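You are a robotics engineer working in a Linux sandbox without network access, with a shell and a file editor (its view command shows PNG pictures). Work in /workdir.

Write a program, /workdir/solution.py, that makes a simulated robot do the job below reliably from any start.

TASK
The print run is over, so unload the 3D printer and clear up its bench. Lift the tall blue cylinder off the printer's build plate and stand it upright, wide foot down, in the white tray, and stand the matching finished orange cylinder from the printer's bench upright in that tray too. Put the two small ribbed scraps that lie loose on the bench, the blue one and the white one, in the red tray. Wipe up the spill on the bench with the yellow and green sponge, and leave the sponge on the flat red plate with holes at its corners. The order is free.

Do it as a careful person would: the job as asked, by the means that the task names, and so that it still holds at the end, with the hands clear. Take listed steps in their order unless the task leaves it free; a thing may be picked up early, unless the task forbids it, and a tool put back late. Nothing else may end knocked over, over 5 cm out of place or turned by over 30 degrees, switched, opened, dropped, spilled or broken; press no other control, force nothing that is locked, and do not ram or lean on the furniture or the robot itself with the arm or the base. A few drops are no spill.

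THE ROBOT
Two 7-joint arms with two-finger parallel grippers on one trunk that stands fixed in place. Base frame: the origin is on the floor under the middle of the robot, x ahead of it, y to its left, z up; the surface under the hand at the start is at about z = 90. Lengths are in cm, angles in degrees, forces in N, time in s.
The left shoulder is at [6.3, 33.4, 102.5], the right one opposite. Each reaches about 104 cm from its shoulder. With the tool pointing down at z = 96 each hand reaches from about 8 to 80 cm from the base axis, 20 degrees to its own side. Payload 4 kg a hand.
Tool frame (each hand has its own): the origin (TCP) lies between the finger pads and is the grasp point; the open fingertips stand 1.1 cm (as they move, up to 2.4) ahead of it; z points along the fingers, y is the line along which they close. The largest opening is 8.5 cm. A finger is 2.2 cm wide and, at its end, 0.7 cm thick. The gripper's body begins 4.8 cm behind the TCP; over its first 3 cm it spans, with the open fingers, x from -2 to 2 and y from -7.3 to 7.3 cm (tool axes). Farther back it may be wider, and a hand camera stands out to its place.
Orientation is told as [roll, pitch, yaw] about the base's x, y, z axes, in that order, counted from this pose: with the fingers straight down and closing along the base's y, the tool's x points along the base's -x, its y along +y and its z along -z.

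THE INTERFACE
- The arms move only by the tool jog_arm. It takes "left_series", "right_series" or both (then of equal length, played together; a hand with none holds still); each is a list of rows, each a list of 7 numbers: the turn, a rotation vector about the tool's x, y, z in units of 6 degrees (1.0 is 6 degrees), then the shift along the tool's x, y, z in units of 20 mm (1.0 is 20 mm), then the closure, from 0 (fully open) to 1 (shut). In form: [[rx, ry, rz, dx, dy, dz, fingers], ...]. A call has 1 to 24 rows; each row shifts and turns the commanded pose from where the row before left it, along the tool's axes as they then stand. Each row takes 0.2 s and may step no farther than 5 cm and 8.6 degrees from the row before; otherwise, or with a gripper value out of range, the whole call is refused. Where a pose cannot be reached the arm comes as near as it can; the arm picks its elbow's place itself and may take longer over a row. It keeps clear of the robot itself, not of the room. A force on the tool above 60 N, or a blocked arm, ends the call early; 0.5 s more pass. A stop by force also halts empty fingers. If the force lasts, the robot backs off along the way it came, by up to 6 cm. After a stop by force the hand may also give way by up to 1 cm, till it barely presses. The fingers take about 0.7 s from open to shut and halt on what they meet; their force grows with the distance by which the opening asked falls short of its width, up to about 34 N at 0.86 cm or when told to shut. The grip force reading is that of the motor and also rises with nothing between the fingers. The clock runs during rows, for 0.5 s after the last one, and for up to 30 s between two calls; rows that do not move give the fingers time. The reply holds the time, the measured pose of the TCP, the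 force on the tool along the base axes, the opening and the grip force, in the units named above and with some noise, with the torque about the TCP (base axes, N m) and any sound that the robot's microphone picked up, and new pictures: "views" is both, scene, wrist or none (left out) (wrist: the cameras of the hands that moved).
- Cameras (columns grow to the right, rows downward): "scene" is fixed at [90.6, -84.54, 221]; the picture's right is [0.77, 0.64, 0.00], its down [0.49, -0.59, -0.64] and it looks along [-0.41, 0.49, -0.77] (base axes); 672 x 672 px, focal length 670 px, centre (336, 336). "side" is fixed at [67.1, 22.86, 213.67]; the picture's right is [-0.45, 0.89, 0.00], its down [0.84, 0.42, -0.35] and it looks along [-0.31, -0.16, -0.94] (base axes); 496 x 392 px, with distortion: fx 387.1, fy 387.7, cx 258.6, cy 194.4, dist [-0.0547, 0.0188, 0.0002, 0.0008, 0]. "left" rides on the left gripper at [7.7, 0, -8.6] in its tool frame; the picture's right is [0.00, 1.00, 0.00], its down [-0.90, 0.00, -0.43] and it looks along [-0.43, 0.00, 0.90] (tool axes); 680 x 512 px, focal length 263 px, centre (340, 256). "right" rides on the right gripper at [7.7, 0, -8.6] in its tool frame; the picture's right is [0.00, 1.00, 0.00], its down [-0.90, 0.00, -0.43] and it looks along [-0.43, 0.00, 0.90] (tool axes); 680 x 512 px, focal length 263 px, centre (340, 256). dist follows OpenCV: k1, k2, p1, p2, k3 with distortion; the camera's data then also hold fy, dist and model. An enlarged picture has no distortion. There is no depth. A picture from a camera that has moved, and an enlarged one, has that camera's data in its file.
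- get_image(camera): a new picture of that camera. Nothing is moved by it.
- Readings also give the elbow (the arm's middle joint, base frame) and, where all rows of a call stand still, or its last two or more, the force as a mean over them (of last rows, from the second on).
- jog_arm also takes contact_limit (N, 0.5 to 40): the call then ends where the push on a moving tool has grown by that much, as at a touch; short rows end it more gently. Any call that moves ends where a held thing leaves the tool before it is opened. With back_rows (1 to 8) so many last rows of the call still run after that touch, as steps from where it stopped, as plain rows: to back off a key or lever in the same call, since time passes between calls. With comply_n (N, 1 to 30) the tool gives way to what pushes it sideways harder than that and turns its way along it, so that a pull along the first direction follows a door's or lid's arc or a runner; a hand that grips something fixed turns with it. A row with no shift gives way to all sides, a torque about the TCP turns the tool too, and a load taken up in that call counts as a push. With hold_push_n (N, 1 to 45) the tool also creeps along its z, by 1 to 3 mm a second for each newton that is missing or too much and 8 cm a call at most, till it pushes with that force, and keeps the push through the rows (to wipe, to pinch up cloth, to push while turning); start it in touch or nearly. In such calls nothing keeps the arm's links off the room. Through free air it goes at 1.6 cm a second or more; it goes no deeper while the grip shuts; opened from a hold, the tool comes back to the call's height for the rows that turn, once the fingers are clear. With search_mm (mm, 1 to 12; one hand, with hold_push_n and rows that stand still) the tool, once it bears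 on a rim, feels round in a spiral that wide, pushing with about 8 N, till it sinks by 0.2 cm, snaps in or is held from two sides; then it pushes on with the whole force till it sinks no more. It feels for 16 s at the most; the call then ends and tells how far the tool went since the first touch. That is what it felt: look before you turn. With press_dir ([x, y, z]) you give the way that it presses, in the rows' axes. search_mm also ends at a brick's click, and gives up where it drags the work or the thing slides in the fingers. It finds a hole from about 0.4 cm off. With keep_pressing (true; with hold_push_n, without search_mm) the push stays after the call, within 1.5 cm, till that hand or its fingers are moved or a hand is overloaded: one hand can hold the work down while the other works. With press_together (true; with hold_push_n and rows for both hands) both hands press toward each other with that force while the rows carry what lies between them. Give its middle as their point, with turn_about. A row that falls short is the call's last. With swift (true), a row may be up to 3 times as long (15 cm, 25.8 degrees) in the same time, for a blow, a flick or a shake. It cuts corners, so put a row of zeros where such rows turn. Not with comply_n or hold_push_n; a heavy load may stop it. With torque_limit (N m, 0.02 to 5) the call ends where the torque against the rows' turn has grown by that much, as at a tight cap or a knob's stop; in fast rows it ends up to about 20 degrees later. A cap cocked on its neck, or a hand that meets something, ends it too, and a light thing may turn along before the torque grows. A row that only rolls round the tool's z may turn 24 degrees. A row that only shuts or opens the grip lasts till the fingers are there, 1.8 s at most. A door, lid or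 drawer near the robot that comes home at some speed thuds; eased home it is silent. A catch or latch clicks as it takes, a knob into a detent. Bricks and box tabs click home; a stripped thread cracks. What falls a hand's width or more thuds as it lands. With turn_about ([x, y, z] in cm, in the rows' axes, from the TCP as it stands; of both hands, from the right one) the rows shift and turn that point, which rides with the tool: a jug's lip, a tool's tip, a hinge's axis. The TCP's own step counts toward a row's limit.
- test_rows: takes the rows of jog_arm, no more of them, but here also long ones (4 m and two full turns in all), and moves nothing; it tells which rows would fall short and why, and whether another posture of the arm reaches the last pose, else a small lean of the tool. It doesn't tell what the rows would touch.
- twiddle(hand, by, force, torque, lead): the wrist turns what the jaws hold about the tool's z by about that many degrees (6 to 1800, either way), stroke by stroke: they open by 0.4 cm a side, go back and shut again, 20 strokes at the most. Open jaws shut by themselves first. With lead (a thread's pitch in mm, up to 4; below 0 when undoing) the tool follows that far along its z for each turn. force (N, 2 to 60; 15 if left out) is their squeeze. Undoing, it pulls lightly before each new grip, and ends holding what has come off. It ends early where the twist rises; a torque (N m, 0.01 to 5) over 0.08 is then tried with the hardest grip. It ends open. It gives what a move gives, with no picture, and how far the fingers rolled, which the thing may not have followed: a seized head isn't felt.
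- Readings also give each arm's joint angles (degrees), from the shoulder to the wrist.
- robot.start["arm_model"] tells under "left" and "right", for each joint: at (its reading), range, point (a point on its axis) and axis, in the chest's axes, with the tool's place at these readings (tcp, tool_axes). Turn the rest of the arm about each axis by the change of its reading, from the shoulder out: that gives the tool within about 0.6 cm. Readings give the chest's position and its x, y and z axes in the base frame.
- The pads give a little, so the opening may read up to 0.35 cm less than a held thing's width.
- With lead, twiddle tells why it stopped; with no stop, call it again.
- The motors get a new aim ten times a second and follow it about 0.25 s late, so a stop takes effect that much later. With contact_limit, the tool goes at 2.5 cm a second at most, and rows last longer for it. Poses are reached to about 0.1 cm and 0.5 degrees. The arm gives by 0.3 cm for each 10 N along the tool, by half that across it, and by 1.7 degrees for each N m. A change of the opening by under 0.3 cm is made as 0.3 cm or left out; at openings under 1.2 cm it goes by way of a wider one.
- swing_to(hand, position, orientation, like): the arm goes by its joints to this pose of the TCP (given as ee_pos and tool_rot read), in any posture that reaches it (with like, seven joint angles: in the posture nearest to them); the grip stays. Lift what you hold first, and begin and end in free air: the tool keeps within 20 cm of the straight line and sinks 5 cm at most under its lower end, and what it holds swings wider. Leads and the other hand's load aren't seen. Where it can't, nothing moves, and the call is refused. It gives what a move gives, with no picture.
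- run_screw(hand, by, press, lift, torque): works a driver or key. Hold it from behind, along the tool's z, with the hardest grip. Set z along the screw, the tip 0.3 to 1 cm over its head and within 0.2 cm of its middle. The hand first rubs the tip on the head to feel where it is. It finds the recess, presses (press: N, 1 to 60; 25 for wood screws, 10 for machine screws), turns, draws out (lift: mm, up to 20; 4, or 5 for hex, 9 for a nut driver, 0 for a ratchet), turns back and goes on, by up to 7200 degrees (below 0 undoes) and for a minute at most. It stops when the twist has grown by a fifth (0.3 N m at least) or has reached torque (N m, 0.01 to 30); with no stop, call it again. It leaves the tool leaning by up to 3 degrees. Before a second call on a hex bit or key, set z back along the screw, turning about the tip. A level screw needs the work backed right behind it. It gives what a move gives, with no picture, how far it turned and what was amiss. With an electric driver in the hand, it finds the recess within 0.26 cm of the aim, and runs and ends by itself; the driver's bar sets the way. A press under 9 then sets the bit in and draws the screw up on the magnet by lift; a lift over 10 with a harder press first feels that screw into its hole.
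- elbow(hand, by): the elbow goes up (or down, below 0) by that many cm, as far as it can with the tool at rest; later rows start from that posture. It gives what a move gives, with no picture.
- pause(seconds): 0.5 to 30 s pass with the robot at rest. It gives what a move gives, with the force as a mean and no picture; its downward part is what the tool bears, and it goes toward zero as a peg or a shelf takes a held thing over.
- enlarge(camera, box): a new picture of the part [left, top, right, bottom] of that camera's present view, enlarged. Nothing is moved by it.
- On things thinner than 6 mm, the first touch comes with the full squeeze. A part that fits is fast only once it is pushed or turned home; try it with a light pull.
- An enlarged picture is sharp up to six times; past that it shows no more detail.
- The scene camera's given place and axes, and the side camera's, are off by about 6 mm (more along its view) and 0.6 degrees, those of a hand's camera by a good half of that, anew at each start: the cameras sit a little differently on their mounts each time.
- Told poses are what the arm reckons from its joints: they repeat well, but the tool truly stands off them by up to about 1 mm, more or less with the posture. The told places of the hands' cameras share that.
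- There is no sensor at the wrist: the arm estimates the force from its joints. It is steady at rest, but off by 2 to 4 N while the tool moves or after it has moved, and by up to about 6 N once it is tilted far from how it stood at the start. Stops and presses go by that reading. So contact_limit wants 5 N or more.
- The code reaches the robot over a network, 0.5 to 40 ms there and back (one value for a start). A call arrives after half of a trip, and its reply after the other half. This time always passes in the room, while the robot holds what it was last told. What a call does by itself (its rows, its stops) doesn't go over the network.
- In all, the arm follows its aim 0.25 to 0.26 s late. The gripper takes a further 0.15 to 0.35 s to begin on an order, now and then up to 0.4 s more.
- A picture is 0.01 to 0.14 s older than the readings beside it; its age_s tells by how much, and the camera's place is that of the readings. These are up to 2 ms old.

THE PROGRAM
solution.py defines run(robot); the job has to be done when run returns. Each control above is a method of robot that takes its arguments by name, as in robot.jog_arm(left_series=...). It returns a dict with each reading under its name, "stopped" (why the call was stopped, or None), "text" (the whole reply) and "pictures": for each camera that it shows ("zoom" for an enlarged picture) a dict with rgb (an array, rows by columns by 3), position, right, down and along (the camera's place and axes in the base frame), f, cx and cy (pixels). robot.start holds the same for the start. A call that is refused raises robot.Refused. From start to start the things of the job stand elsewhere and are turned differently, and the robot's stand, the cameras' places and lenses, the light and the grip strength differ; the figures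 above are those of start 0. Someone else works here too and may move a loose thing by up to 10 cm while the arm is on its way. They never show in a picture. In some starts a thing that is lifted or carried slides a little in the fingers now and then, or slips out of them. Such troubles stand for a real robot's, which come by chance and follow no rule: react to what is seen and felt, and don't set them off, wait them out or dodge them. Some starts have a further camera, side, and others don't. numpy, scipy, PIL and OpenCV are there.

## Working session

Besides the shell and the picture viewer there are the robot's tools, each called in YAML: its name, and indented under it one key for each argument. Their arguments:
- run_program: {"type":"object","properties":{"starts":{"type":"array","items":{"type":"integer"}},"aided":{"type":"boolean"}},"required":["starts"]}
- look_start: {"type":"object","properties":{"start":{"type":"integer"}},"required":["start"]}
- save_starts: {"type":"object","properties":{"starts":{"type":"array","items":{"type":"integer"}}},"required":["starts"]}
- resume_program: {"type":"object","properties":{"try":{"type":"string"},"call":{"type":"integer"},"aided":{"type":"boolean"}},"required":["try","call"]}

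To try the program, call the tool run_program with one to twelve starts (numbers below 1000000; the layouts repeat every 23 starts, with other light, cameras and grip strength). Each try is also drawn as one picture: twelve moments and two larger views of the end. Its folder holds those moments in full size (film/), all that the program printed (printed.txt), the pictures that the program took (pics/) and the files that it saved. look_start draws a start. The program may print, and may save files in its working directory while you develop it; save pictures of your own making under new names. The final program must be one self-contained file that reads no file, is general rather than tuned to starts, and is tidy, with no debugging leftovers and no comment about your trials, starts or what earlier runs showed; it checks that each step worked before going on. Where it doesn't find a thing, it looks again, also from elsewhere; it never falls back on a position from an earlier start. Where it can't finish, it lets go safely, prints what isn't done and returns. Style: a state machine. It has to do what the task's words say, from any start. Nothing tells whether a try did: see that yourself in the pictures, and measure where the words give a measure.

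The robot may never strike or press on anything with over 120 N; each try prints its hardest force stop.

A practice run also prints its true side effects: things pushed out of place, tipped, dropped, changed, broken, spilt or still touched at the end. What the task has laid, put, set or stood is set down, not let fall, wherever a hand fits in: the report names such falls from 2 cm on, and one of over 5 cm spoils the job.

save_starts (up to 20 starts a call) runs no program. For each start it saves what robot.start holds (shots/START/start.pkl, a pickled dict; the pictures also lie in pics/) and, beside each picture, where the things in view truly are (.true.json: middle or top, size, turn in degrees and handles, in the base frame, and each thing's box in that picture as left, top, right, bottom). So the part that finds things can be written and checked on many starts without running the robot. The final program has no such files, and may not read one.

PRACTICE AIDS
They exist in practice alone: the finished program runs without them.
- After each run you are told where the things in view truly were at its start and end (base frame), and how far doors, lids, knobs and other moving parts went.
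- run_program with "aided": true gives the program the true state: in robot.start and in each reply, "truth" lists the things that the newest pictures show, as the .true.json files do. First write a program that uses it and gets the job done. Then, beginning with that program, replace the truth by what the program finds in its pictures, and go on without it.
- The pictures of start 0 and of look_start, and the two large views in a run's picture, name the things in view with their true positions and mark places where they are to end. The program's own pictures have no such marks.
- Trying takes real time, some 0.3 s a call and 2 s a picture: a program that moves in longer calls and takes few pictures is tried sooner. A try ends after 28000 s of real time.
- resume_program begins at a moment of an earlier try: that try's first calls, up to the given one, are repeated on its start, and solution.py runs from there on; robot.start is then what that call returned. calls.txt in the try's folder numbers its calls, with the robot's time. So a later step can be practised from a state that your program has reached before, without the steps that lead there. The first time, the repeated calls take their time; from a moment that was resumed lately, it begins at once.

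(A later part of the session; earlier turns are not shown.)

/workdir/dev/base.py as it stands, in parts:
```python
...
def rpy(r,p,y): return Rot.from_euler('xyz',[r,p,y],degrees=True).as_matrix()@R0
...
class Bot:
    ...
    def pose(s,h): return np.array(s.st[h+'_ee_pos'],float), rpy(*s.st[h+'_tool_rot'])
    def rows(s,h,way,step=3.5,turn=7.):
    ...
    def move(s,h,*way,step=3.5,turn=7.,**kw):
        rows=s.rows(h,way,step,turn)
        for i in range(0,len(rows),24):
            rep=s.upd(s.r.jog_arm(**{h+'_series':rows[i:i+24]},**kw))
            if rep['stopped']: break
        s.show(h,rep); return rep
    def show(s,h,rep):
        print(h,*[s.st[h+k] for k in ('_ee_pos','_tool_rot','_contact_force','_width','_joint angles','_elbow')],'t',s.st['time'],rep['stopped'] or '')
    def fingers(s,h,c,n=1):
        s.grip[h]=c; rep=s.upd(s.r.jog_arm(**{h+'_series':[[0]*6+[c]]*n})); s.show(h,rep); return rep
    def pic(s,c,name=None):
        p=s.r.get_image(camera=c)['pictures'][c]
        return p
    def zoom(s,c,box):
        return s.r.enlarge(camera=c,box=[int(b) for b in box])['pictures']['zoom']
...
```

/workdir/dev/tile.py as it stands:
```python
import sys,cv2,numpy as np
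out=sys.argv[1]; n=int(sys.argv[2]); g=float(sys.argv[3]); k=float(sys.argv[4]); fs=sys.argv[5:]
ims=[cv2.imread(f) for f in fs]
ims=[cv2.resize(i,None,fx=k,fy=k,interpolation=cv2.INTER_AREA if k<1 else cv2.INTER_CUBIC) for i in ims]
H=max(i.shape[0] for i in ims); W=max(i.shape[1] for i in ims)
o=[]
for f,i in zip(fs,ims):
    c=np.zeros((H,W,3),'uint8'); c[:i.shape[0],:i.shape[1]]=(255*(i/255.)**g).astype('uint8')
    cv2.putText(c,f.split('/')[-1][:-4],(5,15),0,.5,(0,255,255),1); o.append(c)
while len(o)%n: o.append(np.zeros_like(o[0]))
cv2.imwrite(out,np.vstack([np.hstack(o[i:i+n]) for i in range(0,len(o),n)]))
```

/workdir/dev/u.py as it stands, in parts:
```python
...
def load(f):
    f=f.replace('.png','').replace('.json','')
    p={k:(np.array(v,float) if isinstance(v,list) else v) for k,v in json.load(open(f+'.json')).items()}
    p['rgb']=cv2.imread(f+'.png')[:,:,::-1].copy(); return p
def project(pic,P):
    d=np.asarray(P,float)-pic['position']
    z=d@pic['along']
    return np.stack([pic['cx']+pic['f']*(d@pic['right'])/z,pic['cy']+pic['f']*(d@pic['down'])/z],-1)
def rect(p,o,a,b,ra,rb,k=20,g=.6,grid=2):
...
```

View /workdir/dev/c.png

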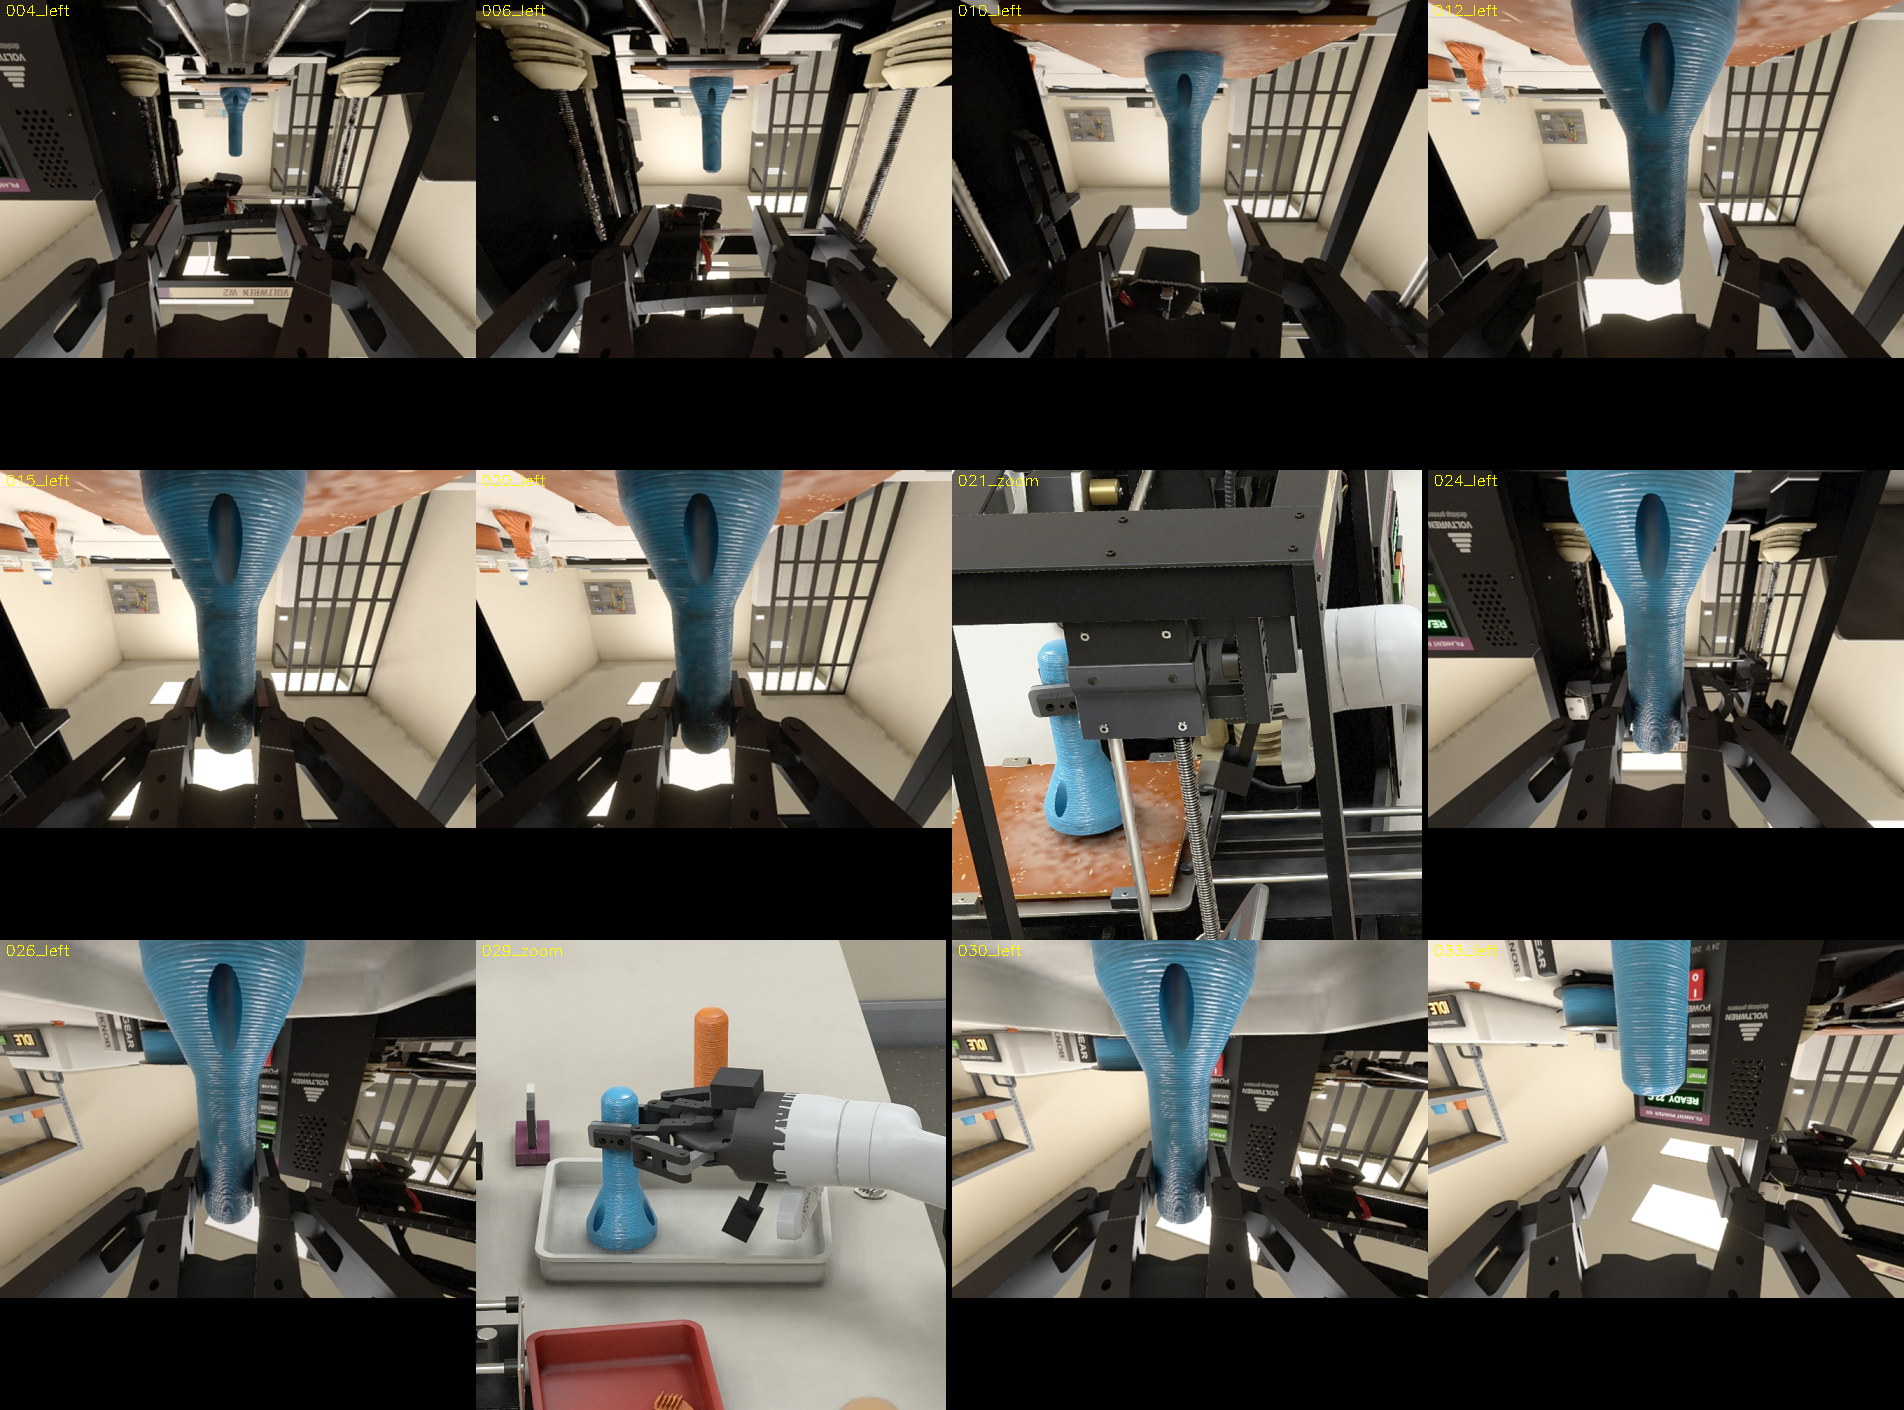

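```bash
cd /workdir; python3 - <<'E'
import sys; sys.path.insert(0,'dev')
from u import *
d=pickle.load(open('shots/4/start.pkl','rb'))
im=rect(d['pictures']['left'],[0,0,90],[0,1,0],[1,0,0],(0,60),(16,56),k=12,g=1,grid=5)
cv2.imwrite('dev/c.png',im)
E
cat > dev/e4.py <<'E'
def run(robot):
    b=Bot(robot)
    p=robot.start['pictures']['left']
    X,Y=np.meshgrid(np.arange(20,45,.1),np.arange(5,28,.1),indexing='ij')
    uv=project(p,np.stack([X,Y,X*0+90],-1)).astype('float32')
    o=cv2.remap(p['rgb'],uv[...,0],uv[...,1],1).astype(float)
    m=(o[...,0]>1.5*o[...,2])&(o[...,1]>1.15*o[...,2])
    c=np.array([X[m].mean(),Y[m].mean()]); print(c,X[m].min(),X[m].max(),Y[m].min(),Y[m].max())
    b.move('right',((30,-40,125),rpy(0,0,-40)))
    Q=rpy(0,0,153)
    b.move('left',((31.5,33.1,119),rpy(0,0,80)),((31.5,33.1,105),Q))
    b.pic('left')
    b.move('left',((31.5,33.1,93.0),Q),step=1.5)
    for w in (6.2,5.8,5.4,5.0):
        print(b.fingers('left',1-w/8.5)['left_finger_force'])
    b.pic('left')
    b.move('left',((31.5,33.1,99),Q),step=1.5)
    Q=rpy(0,0,180)
    b.move('left',((c[0],c[1]+8,99),Q),((c[0],c[1]+8,94),Q),step=1.5)
    b.pic('left')
    b.move('left',((c[0],c[1]+8,92),Q),step=.1,contact_limit=5)
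    s=robot.start['pictures']['scene']
    u=project(s,[*c,93]); box=[u[0]-60,u[1]-60,u[0]+60,u[1]+60]
    b.zoom('scene',box)
    z=b.pose('left')[0][2]
    for k in range(2):
        for dy in (0,-8,8):
            z=b.pose('left')[0][2]
            b.move('left',((c[0],c[1]+dy,z),Q),step=1,hold_push_n=6)
            b.zoom('scene',box)
    b.move('left',((c[0],c[1]+8,105),Q),step=1.5)
    b.zoom('scene',box); b.pic('left')
E
cat dev/base.py dev/e4.py > solution.py
```

```text
(no output)
```

run_program:
  starts: [4]
  aided: true

```text
start 4: the program ran to its end; ended at 42 s after 29 calls; force stops 0; side effects: sponge is still touched; picture: runs/006_start4/film.png
truly, at the start (base frame, cm): blue cylinder middle [88.3, 12.7, 106.1], turned -92.0 degrees; finished parts tray top [46.8, -11.3, 90.3], turned 176.0 degrees; printed cylinder middle [43.4, -27.4, 96.8], turned 173.0 degrees; support scrap middle [63.5, 24.1, 90.5], turned 58.0 degrees; scrap tray middle [53.0, 15.0, 91.7], turned 94.0 degrees; support scrap middle [29.7, -17.5, 90.5], turned -50.0 degrees; sponge middle [31.5, 33.1, 91.6]; printed base plate middle [39.7, 51.8, 90.9], turned 74.0 degrees; finished parts tray middle [46.8, -11.3, 91.5], turned 176.0 degrees; printer print button middle [66.9, -12.1, 105.2], slid to -0.0 (shut 0.0, open 0.2); printer heat button middle [66.9, -15.3, 105.2], slid to -0.0 (shut 0.0, open 0.2); printer home button middle [66.9, -12.1, 102.4], slid to -0.0 (shut 0.0, open 0.2); printer purge button middle [66.9, -18.5, 105.2], slid to -0.0 (shut 0.0, open 0.2); printer bed out button middle [66.9, -15.3, 102.4], slid to -0.0 (shut 0.0, open 0.2); support scrap middle [49.2, 14.2, 90.9], turned 158.0 degrees; printer stop button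 middle [66.9, -18.5, 102.4], slid to -0.0 (shut 0.0, open 0.2)
truly, at the end (base frame, cm): blue cylinder middle [88.3, 12.7, 106.1], turned -92.0 degrees; finished parts tray top [46.8, -11.3, 90.3], turned 176.0 degrees; printed cylinder middle [43.4, -27.4, 96.8], turned 173.0 degrees; support scrap middle [63.5, 24.1, 90.5], turned 58.0 degrees; scrap tray middle [53.0, 15.0, 91.7], turned 94.0 degrees; support scrap middle [29.7, -17.5, 90.5], turned -50.0 degrees; sponge middle [27.6, 27.3, 103.0]; printed base plate middle [39.7, 51.8, 90.9], turned 74.0 degrees; support scrap middle [49.2, 14.2, 90.9], turned 158.0 degrees; support scrap middle [56.0, 19.4, 90.9], turned -156.0 degrees; open glue pot middle [57.0, 43.5, 90.9], turned -90.0 degrees; foam glue dabber middle [61.5, 37.5, 92.5]; memory stick middle [60.0, -29.2, 93.0], turned -90.0 degrees
truly, parts that move: printer print button slides from 0 (shut) to 2 (open) mm: -0 at the start, -0 to -0 on the way, -0 at the end; printer heat button slides from 0 (shut) to 2 (open) mm: -0 at the start, -0 to -0 on the way, -0 at the end; printer home button slides from 0 (shut) to 2 (open) mm: -0 at the start, -0 to -0 on the way, -0 at the end; printer purge button slides from 0 (shut) to 2 (open) mm: -0 at the start, -0 to -0 on the way, -0 at the end; printer bed out button slides from 0 (shut) to 2 (open) mm: -0 at the start, -0 to -0 on the way, -0 at the end; printer stop button slides from 0 (shut) to 2 (open) mm: -0 at the start, -0 to -0 on the way, -0 at the end
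0.8, -7.2, 22.0, 74.8, 2.9, 111.6, 152.4] [1.18, -34.51, 144.3] t 2.7 
left [31.51, 33.11, 104.95] [0.0, -0.2, 153.3] [0.4, -1.6, 1.9] 8.52 [40.5, -9.2, 34.9, 112.8, 5.5, 75.0, 19.3] [1.59, 37.6, 144.11] t 7.9 
left [31.52, 33.1, 93.01] [-0.1, 0.0, 152.7] [1.4, -1.7, 1.4] 8.52 [37.0, 1.7, 38.8, 129.5, -1.2, 49.1, 29.9] [7.68, 32.62, 144.5] t 10.1 
left [31.51, 33.11, 93.05] [-0.2, 0.0, 152.7] [1.3, -1.8, 1.9] 6.29 [37.0, 1.6, 38.8, 129.5, -1.2, 49.2, 29.9] [7.68, 32.62, 144.5] t 11.4 
1.2
left [31.51, 33.12, 93.1] [-0.1, 0.0, 152.7] [1.3, -1.8, 2.6] 5.81 [37.0, 1.5, 38.8, 129.4, -1.1, 49.3, 29.8] [7.62, 32.59, 144.5] t 12.6 
4.2
left [31.51, 33.12, 93.11] [-0.1, 0.0, 152.7] [1.5, -1.7, 3.5] 5.47 [37.0, 1.5, 38.8, 129.4, -1.1, 49.3, 29.8] [7.62, 32.59, 144.5] t 14.0 
4.7
left [31.55, 33.11, 93.08] [-0.1, 0.1, 152.7] [0.7, -1.1, 4.1] 5.23 [37.0, 1.5, 38.8, 129.5, -1.2, 49.2, 29.9] [7.62, 32.59, 144.5] t 15.7 
5.8
left [31.46, 33.08, 99.04] [0.0, -0.1, 153.1] [0.4, -0.2, -0.8] 5.09 [37.9, -5.2, 35.7, 121.7, 3.5, 62.7, 22.9] [3.7, 35.71, 144.4] t 17.1 
left [27.7, 27.15, 93.91] [0.3, 0.1, 179.8] [0.8, -1.0, 0.2] 5.09 [41.5, -4.0, 25.8, 132.3, 1.9, 51.2, -16.8] [4.39, 35.19, 144.5] t 19.6 
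left [27.77, 27.08, 93.17] [-0.2, 0.2, -179.8] [0.7, -0.9, 2.2] 5.11 [41.5, -2.9, 25.5, 133.1, 2.0, 49.4, -17.6] [5.0, 34.71, 144.51] t 22.6 stopped in row 12 (left hand): the force on the tool changed by as much as was asked; the commanded pose now lies on the row's line, as far along as the tool got
left [27.67, 19.37, 92.9] [-0.2, 0.2, 179.9] [-0.1, 2.3, 5.3] 5.11 [48.5, 2.2, 17.0, 129.0, -0.5, 48.9, -31.1] [7.61, 31.99, 144.5] t 24.8 
left [27.77, 11.12, 92.96] [0.1, -0.3, 180.0] [0.1, 2.2, 5.9] 5.11 [54.7, 9.1, 11.5, 120.8, -2.7, 50.4, -41.6] [10.39, 27.81, 143.99] t 27.2 
left [27.84, 26.89, 92.9] [0.5, 0.0, 179.8] [0.2, -4.0, 6.6] 5.11 [37.7, -2.2, 22.5, 133.3, 0.5, 48.6, -15.4] [5.29, 34.29, 144.51] t 31.2 
left [27.69, 19.37, 92.89] [-0.4, 0.1, -179.9] [1.0, 3.1, 5.1] 5.11 [45.4, 2.5, 13.7, 128.8, -0.3, 49.0, -31.6] [7.79, 32.03, 144.51] t 33.4 
left [27.73, 11.19, 92.75] [-0.4, 0.1, -179.8] [0.7, 3.8, 6.5] 5.11 [52.5, 9.3, 8.2, 121.0, -1.2, 50.0, -43.7] [10.6, 27.89, 143.98] t 35.8 
left [27.83, 26.93, 92.76] [0.8, 0.1, 180.0] [0.2, -4.5, 4.7] 5.11 [34.5, -2.1, 19.8, 133.5, -0.1, 48.2, -14.6] [5.3, 34.21, 144.48] t 39.6 
left [27.63, 27.26, 104.81] [-0.1, -0.1, 180.0] [3.1, -1.5, -0.6] 5.09 [34.4, -11.9, 15.6, 116.1, 3.3, 75.4, -20.0] [-0.71, 38.29, 143.71] t 42.0
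```

```bash
cd /workdir; P=runs/006_start4/pics; head -1 runs/006_start4/printed.txt; python3 dev/tile.py dev/c.png 4 0.9 0.55 $(ls $P/*_left.png $P/*zoom.png | sort | tail -n +2)
```

```text
[27.73538271 19.14623478] 20.0 37.200000000000244 5.0 27.89999999999992
```

View /workdir/dev/c.png

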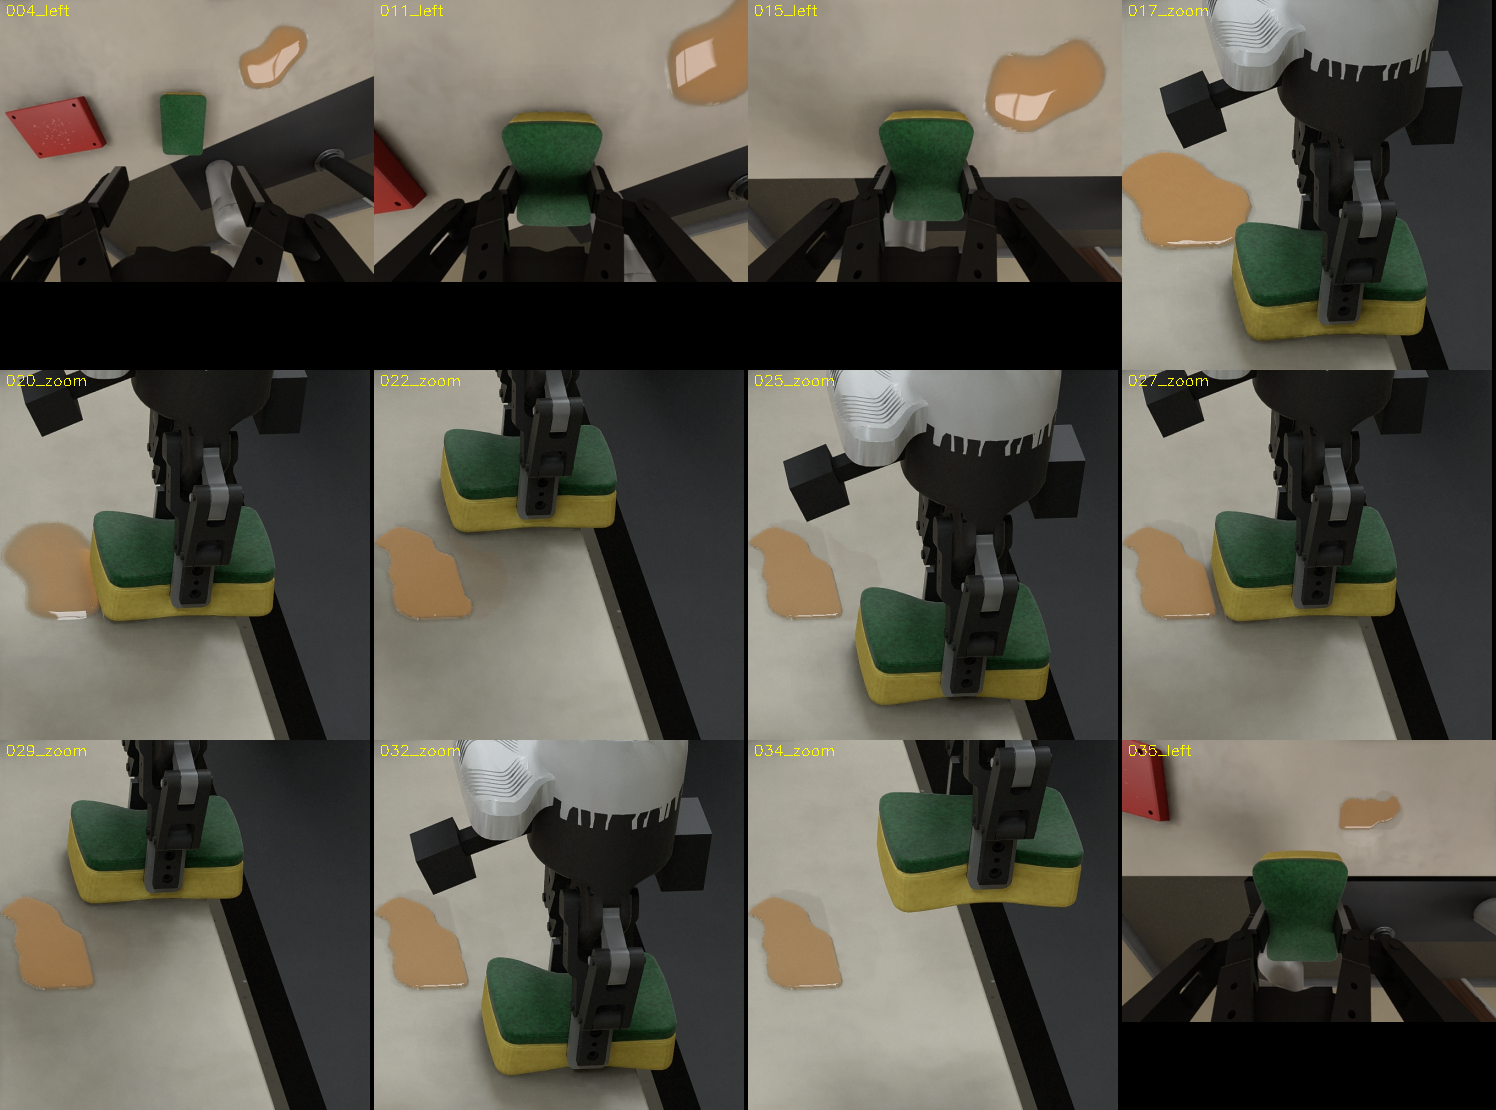

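save_starts:
  starts: [23,24,25,26,27,28,29,30,31,32,33,34,35,36,37,38,39,40,41,42]

```text
shots/23: start.pkl, pics/000_scene.true.json, pics/000_right.true.json, pics/000_left.true.json, pics/000_side.true.json
shots/24: start.pkl, pics/000_scene.true.json, pics/000_right.true.json, pics/000_left.true.json, pics/000_side.true.json
shots/25: start.pkl, pics/000_scene.true.json, pics/000_right.true.json, pics/000_left.true.json, pics/000_side.true.json
shots/26: start.pkl, pics/000_scene.true.json, pics/000_right.true.json, pics/000_left.true.json, pics/000_side.true.json
shots/27: start.pkl, pics/000_scene.true.json, pics/000_right.true.json, pics/000_left.true.json, pics/000_side.true.json
shots/28: start.pkl, pics/000_scene.true.json, pics/000_right.true.json, pics/000_left.true.json, pics/000_side.true.json
shots/29: start.pkl, pics/000_scene.true.json, pics/000_right.true.json, pics/000_left.true.json, pics/000_side.true.json
shots/30: start.pkl, pics/000_scene.true.json, pics/000_right.true.json, pics/000_left.true.json, pics/000_side.true.json
shots/31: start.pkl, pics/000_scene.true.json, pics/000_right.true.json, pics/000_left.true.json, pics/000_side.true.json
shots/32: start.pkl, pics/000_scene.true.json, pics/000_right.true.json, pics/000_left.true.json, pics/000_side.true.json
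shots/33: start.pkl, pics/000_scene.true.json, pics/000_right.true.json, pics/000_left.true.json, pics/000_side.true.json
shots/34: start.pkl, pics/000_scene.true.json, pics/000_right.true.json, pics/000_left.true.json, pics/000_side.true.json
shots/35: start.pkl, pics/000_scene.true.json, pics/000_right.true.json, pics/000_left.true.json, pics/000_side.true.json
shots/36: start.pkl, pics/000_scene.true.json, pics/000_right.true.json, pics/000_left.true.json, pics/000_side.true.json
shots/37: start.pkl, pics/000_scene.true.json, pics/000_right.true.json, pics/000_left.true.json, pics/000_side.true.json
shots/38: start.pkl, pics/000_scene.true.json, pics/000_right.true.json, pics/000_left.true.json, pics/000_side.true.json
shots/39: start.pkl, pics/000_scene.true.json, pics/000_right.true.json, pics/000_left.true.json, pics/000_side.true.json
shots/40: start.pkl, pics/000_scene.true.json, pics/000_right.true.json, pics/000_left.true.json, pics/000_side.true.json
shots/41: start.pkl, pics/000_scene.true.json, pics/000_right.true.json, pics/000_left.true.json, pics/000_side.true.json
shots/42: start.pkl, pics/000_scene.true.json, pics/000_right.true.json, pics/000_left.true.json, pics/000_side.true.json
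```

```bash
cd /workdir
python3 - <<'E'
import pickle,numpy as np,cv2
ims=[]
for s,c in [(1,'right'),(3,'left'),(7,'right'),(11,'right'),(13,'right'),(15,'left'),(17,'right'),(19,'right'),(21,'right'),(22,'left'),(8,'right'),(14,'left')]:
    im=pickle.load(open(f'shots/{s}/start.pkl','rb'))['pictures'][c]['rgb'][:400,:,::-1].copy()
    cv2.putText(im,f'{s}{c}',(10,390),0,.7,(0,255,255),2); ims.append(im)
o=np.vstack([np.hstack(ims[i:i+3]) for i in range(0,12,3)])
cv2.imwrite('dev/c.png',cv2.resize(o,None,fx=.85,fy=.85,interpolation=cv2.INTER_AREA))
E
```

```text
(no output)
```

View /workdir/dev/c.png

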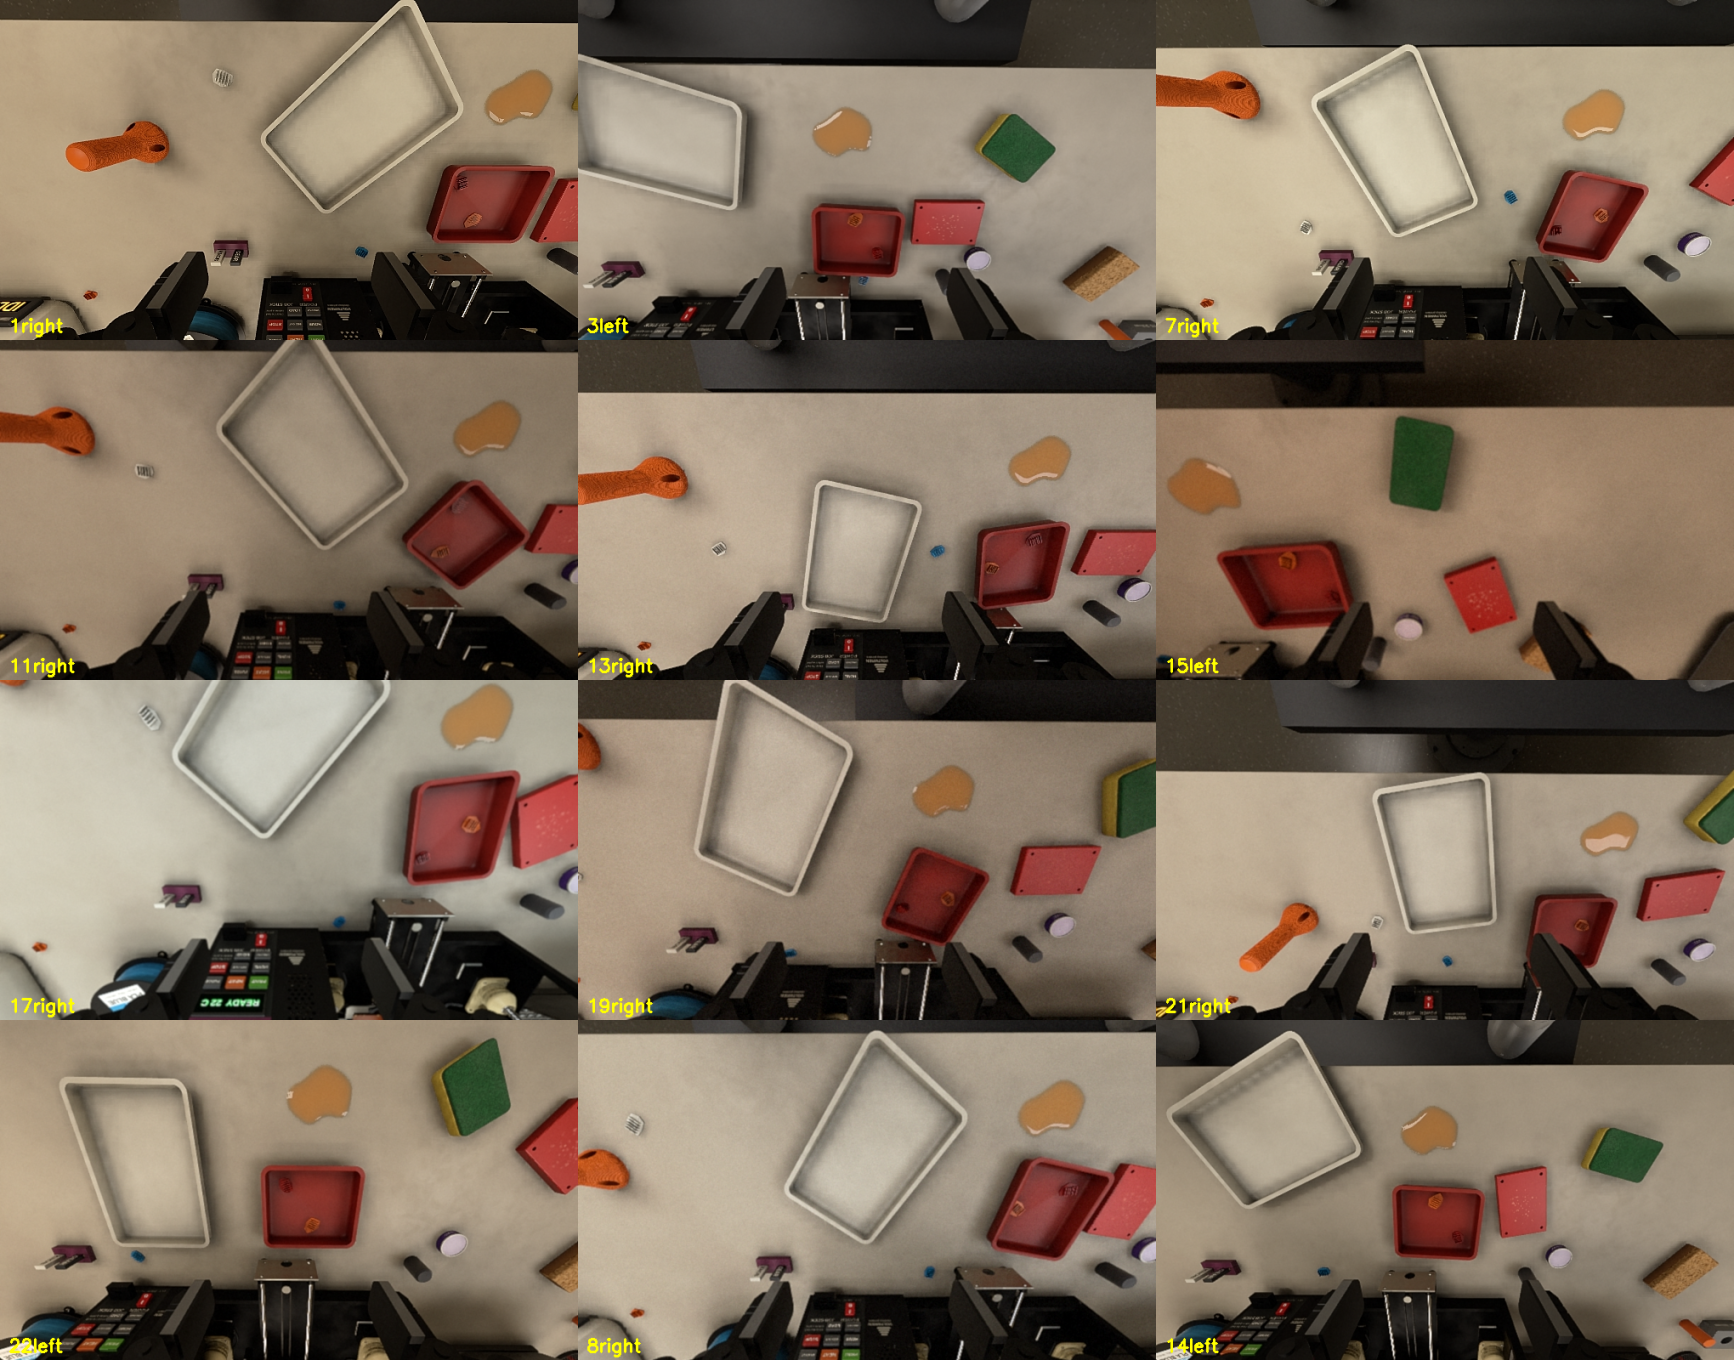

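```bash
cd /workdir; sed -i 's/^    def show(s,h,rep):/    quiet=False\n    def show(s,h,rep):\n        if s.quiet and not rep["stopped"]: return/' dev/base.py; cat > dev/e5.py <<'E'
def run(robot):
    b=Bot(robot); b.quiet=True
    x0,y0=[t for t in robot.start['truth'] if t['name']=='blue cylinder'][0]['centre'][:2]
    r=robot.test_rows(left_series=b.rows('left',[((50,10,119),None),((150,10,119),None),((50,10,119),None)],400,360))
    open('tr.txt','w').write(repr(r))
    for h,s in (('left',1),('right',-1)):
        b.move(h,((35,14*s,126),rpy(0,0,0))); b.pic(h)
        b.move(h,((33,45*s,126),rpy(0,0,45*s))); b.pic(h)
        b.move(h,((35,62*s,122),rpy(0,0,80*s))); b.pic(h)
    for h,s,ys in (('left',1,(y0+16,y0+6,y0-6)),('right',-1,(y0-36,y0-26,y0-14))):
        if h=='left' and y0<-20: continue
        for y in ys:
            az=np.degrees(np.arctan2(y-33.4*s,x0-45-6))
            yaw=s*max(0,s*az+25)
            b.move(h,((x0-40,y,118),rpy(0,-10,yaw)))
            b.pic(h)
            b.move(h,((x0-36,y,108),rpy(0,-35,yaw)))
            b.pic(h)
            b.move(h,((x0-40,y,118),rpy(0,-10,yaw)))
        b.move(h,((33,45*s,126),rpy(0,0,45*s)))
E
cat dev/base.py dev/e5.py > solution.py
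```

```text
(no output)
```

run_program:
  starts: [49,63]
  aided: true

```text
start 49: the program ran to its end; ended at 49 s after 45 calls; force stops 0; side effects: sponge was laid on the spill, not wiped over it; picture: runs/008_start49/film.png
truly, at the start (base frame, cm): blue cylinder middle [83.3, 7.7, 106.1], turned -92.0 degrees; finished parts tray top [29.7, -14.8, 90.3], turned 74.0 degrees; printed cylinder middle [24.2, -46.2, 96.8], turned -143.0 degrees; support scrap middle [57.9, 16.1, 90.5], turned -19.0 degrees; scrap tray middle [47.3, 14.9, 91.7], turned 86.0 degrees; support scrap middle [42.8, -46.8, 90.5], turned 64.0 degrees; sponge middle [30.9, 39.3, 91.6]; printed base plate middle [44.0, 31.0, 90.9], turned -90.0 degrees; finished parts tray middle [29.7, -14.8, 91.5], turned 74.0 degrees; support scrap middle [43.4, 14.6, 90.9], turned 150.0 degrees; cable chain middle [65.5, 13.7, 122.9], slid to 0.0 (shut 0.0, open 5.2); printer print button middle [61.9, -17.1, 105.2], slid to -0.0 (shut 0.0, open 0.2); printer heat button middle [61.9, -20.3, 105.2], slid to -0.0 (shut 0.0, open 0.2); printer purge button middle [61.9, -23.5, 105.2], slid to -0.0 (shut 0.0, open 0.2); printer home button middle [61.9, -17.1, 102.4], slid to -0.0 (shut 0.0, open 0.2); printer bed out button middle [61.9, -20.3, 102.4], slid to -0.0 (shut 0.0, open 0.2)
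truly, at the end (base frame, cm): blue cylinder middle [83.3, 7.7, 106.1], turned -92.0 degrees; finished parts tray top [29.7, -14.8, 90.3], turned 74.0 degrees; printed cylinder middle [24.2, -46.2, 96.8], turned -143.0 degrees; support scrap middle [57.9, 16.1, 90.5], turned -19.0 degrees; scrap tray middle [47.3, 14.9, 91.7], turned 86.0 degrees; support scrap middle [42.8, -46.8, 90.5], turned 64.0 degrees; sponge middle [30.9, 39.3, 91.6]; printed base plate middle [44.0, 31.0, 90.9], turned -90.0 degrees; open glue pot middle [52.0, 38.5, 90.9], turned -90.0 degrees; memory stick middle [55.0, -34.2, 93.0], turned -90.0 degrees; printer purge button middle [61.9, -23.5, 105.2], slid to -0.0 (shut 0.0, open 0.2); memory stick middle [55.0, -30.8, 93.0], turned -90.0 degrees; foam glue dabber middle [56.5, 32.5, 92.5]; printer stop button middle [61.9, -23.5, 102.4], slid to -0.0 (shut 0.0, open 0.2); printer heat button middle [61.9, -20.3, 105.2], slid to -0.0 (shut 0.0, open 0.2); stick rack middle [55.0, -32.5, 90.7], turned -90.0 degrees
truly, parts that move: cable chain slides from 0 (shut) to 52 (open) mm: 0 at the start, 0 to 0 on the way, 0 at the end; printer print button slides from 0 (shut) to 2 (open) mm: -0 at the start, -0 to -0 on the way, -0 at the end; printer heat button slides from 0 (shut) to 2 (open) mm: -0 at the start, -0 to -0 on the way, -0 at the end; printer purge button slides from 0 (shut) to 2 (open) mm: -0 at the start, -0 to -0 on the way, -0 at the end; printer home button slides from 0 (shut) to 2 (open) mm: -0 at the start, -0 to -0 on the way, -0 at the end; printer bed out button slides from 0 (shut) to 2 (open) mm: -0 at the start, -0 to -0 on the way, -0 at the end; printer stop button slides from 0 (shut) to 2 (open) mm: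 -0 at the start, -0 to -0 on the way, -0 at the end; printer unload button slides from 0 (shut) to 2 (open) mm: -0 at the start, -0 to -0 on the way, -0 at the end

start 63: the program ran to its end; ended at 48 s after 45 calls; force stops 0; side effects: sponge was laid on the spill, not wiped over it; picture: runs/008_start63/film.png
truly, at the start (base frame, cm): blue cylinder middle [83.3, 17.7, 106.1], turned -92.0 degrees; finished parts tray top [30.3, -4.7, 90.3], turned 138.0 degrees; printed cylinder middle [22.6, -38.6, 96.8], turned -96.0 degrees; support scrap middle [61.3, 7.1, 90.5], turned 140.0 degrees; scrap tray middle [43.7, 22.8, 91.7], turned 7.0 degrees; support scrap middle [29.0, -21.8, 90.5], turned 34.0 degrees; sponge middle [26.4, 45.9, 91.6]; printed base plate middle [42.7, 37.9, 90.9], turned 26.0 degrees; printer print button middle [61.9, -7.1, 105.2], slid to -0.0 (shut 0.0, open 0.2); printer heat button middle [61.9, -10.3, 105.2], slid to -0.0 (shut 0.0, open 0.2); printer home button middle [61.9, -7.1, 102.4], slid to -0.0 (shut 0.0, open 0.2); printer purge button middle [61.9, -13.5, 105.2], slid to -0.0 (shut 0.0, open 0.2); printer bed out button middle [61.9, -10.3, 102.4], slid to -0.0 (shut 0.0, open 0.2); printer stop button middle [61.9, -13.5, 102.4], slid to -0.0 (shut 0.0, open 0.2); printer unload button middle [61.9, -7.1, 99.7], slid to -0.0 (shut 0.0, open 0.2); printer load button middle [61.9, -10.3, 99.7], slid to -0.0 (shut 0.0, open 0.2)
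truly, at the end (base frame, cm): blue cylinder middle [83.3, 17.7, 106.1], turned -92.0 degrees; finished parts tray top [30.3, -4.7, 90.3], turned 138.0 degrees; printed cylinder middle [22.6, -38.6, 96.8], turned -96.0 degrees; support scrap middle [61.3, 7.1, 90.5], turned 140.0 degrees; scrap tray middle [43.7, 22.8, 91.7], turned 7.0 degrees; support scrap middle [29.0, -21.8, 90.5], turned 34.0 degrees; sponge middle [26.4, 45.9, 91.6]; printed base plate middle [42.7, 37.9, 90.9], turned 26.0 degrees; cable chain middle [65.5, 23.7, 122.9], slid to 0.0 (shut 0.0, open 5.2); open glue pot middle [52.0, 48.5, 90.9], turned -90.0 degrees; foam glue dabber middle [56.5, 42.5, 92.5]; support scrap middle [42.7, 26.6, 90.9], turned 71.0 degrees; memory stick middle [55.0, -24.2, 93.0], turned -90.0 degrees
truly, parts that move: printer print button slides from 0 (shut) to 2 (open) mm: -0 at the start, -0 to -0 on the way, -0 at the end; printer heat button slides from 0 (shut) to 2 (open) mm: -0 at the start, -0 to -0 on the way, -0 at the end; printer home button slides from 0 (shut) to 2 (open) mm: -0 at the start, -0 to -0 on the way, -0 at the end; printer purge button slides from 0 (shut) to 2 (open) mm: -0 at the start, -0 to -0 on the way, -0 at the end; printer bed out button slides from 0 (shut) to 2 (open) mm: -0 at the start, -0 to -0 on the way, -0 at the end; printer stop button slides from 0 (shut) to 2 (open) mm: -0 at the start, -0 to -0 on the way, -0 at the end; printer unload button slides from 0 (shut) to 2 (open) mm: -0 at the start, -0 to -0 on the way, -0 at the end; printer load button slides from 0 (shut) to 2 (open) mm: -0 at the start, -0 to -0 on the way, -0 at the end
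```

```bash
cd /workdir; cut -c1-700 runs/008_start49/tr.txt; echo; P=runs/008_start49/pics; ls $P/*.png | xargs -n1 basename | tr '\n' ' '; python3 dev/tile.py dev/c.png 3 0.6 0.9 $(ls $P/*_left.png | tail -n 6 | sed -n '1p;2p;6p') $(ls $P/*_right.png | tail -n 6 | sed -n '2p;3p;6p')
```

```text
{'stopped': None, 'text': 'left hand would fall short: row 2, 3 (row 2: joint 6 at its end (1 is at the shoulder); short by 94.7 cm and 0.0 degrees; another posture of the arm reaches the last pose)', 'left hand would fall short': 'row 2, 3 (row 2: joint 6 at its end (1 is at the shoulder); short by 94.7 cm and 0.0 degrees; another posture of the arm reaches the last pose)', 'truth': [{'name': 'blue cylinder', 'centre': [83.3, 7.7, 106.1], 'size': [6.2, 6.2, 13.6], 'yaw': -92.0, 'tilt': 0, 'foot_top_z': [99.3, 112.9]}, {'name': 'finished parts tray', 'top': [29.7, -14.8, 90.3], 'size': [22.4, 14.4], 'yaw': 74.0}, {'name': 'printed cylinder', 'centre': [24.2, -46.2, 96.8], 'size': [6.2, 6.2, 

000_left.png 000_right.png 000_scene.png 000_side.png 003_left.png 005_left.png 008_left.png 010_right.png 012_right.png 015_right.png 017_left.png 019_left.png 023_left.png 025_left.png 029_left.png 031_left.png 036_right.png 039_right.png 042_right.png 044_right.png 048_right.png 050_right.png 
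```

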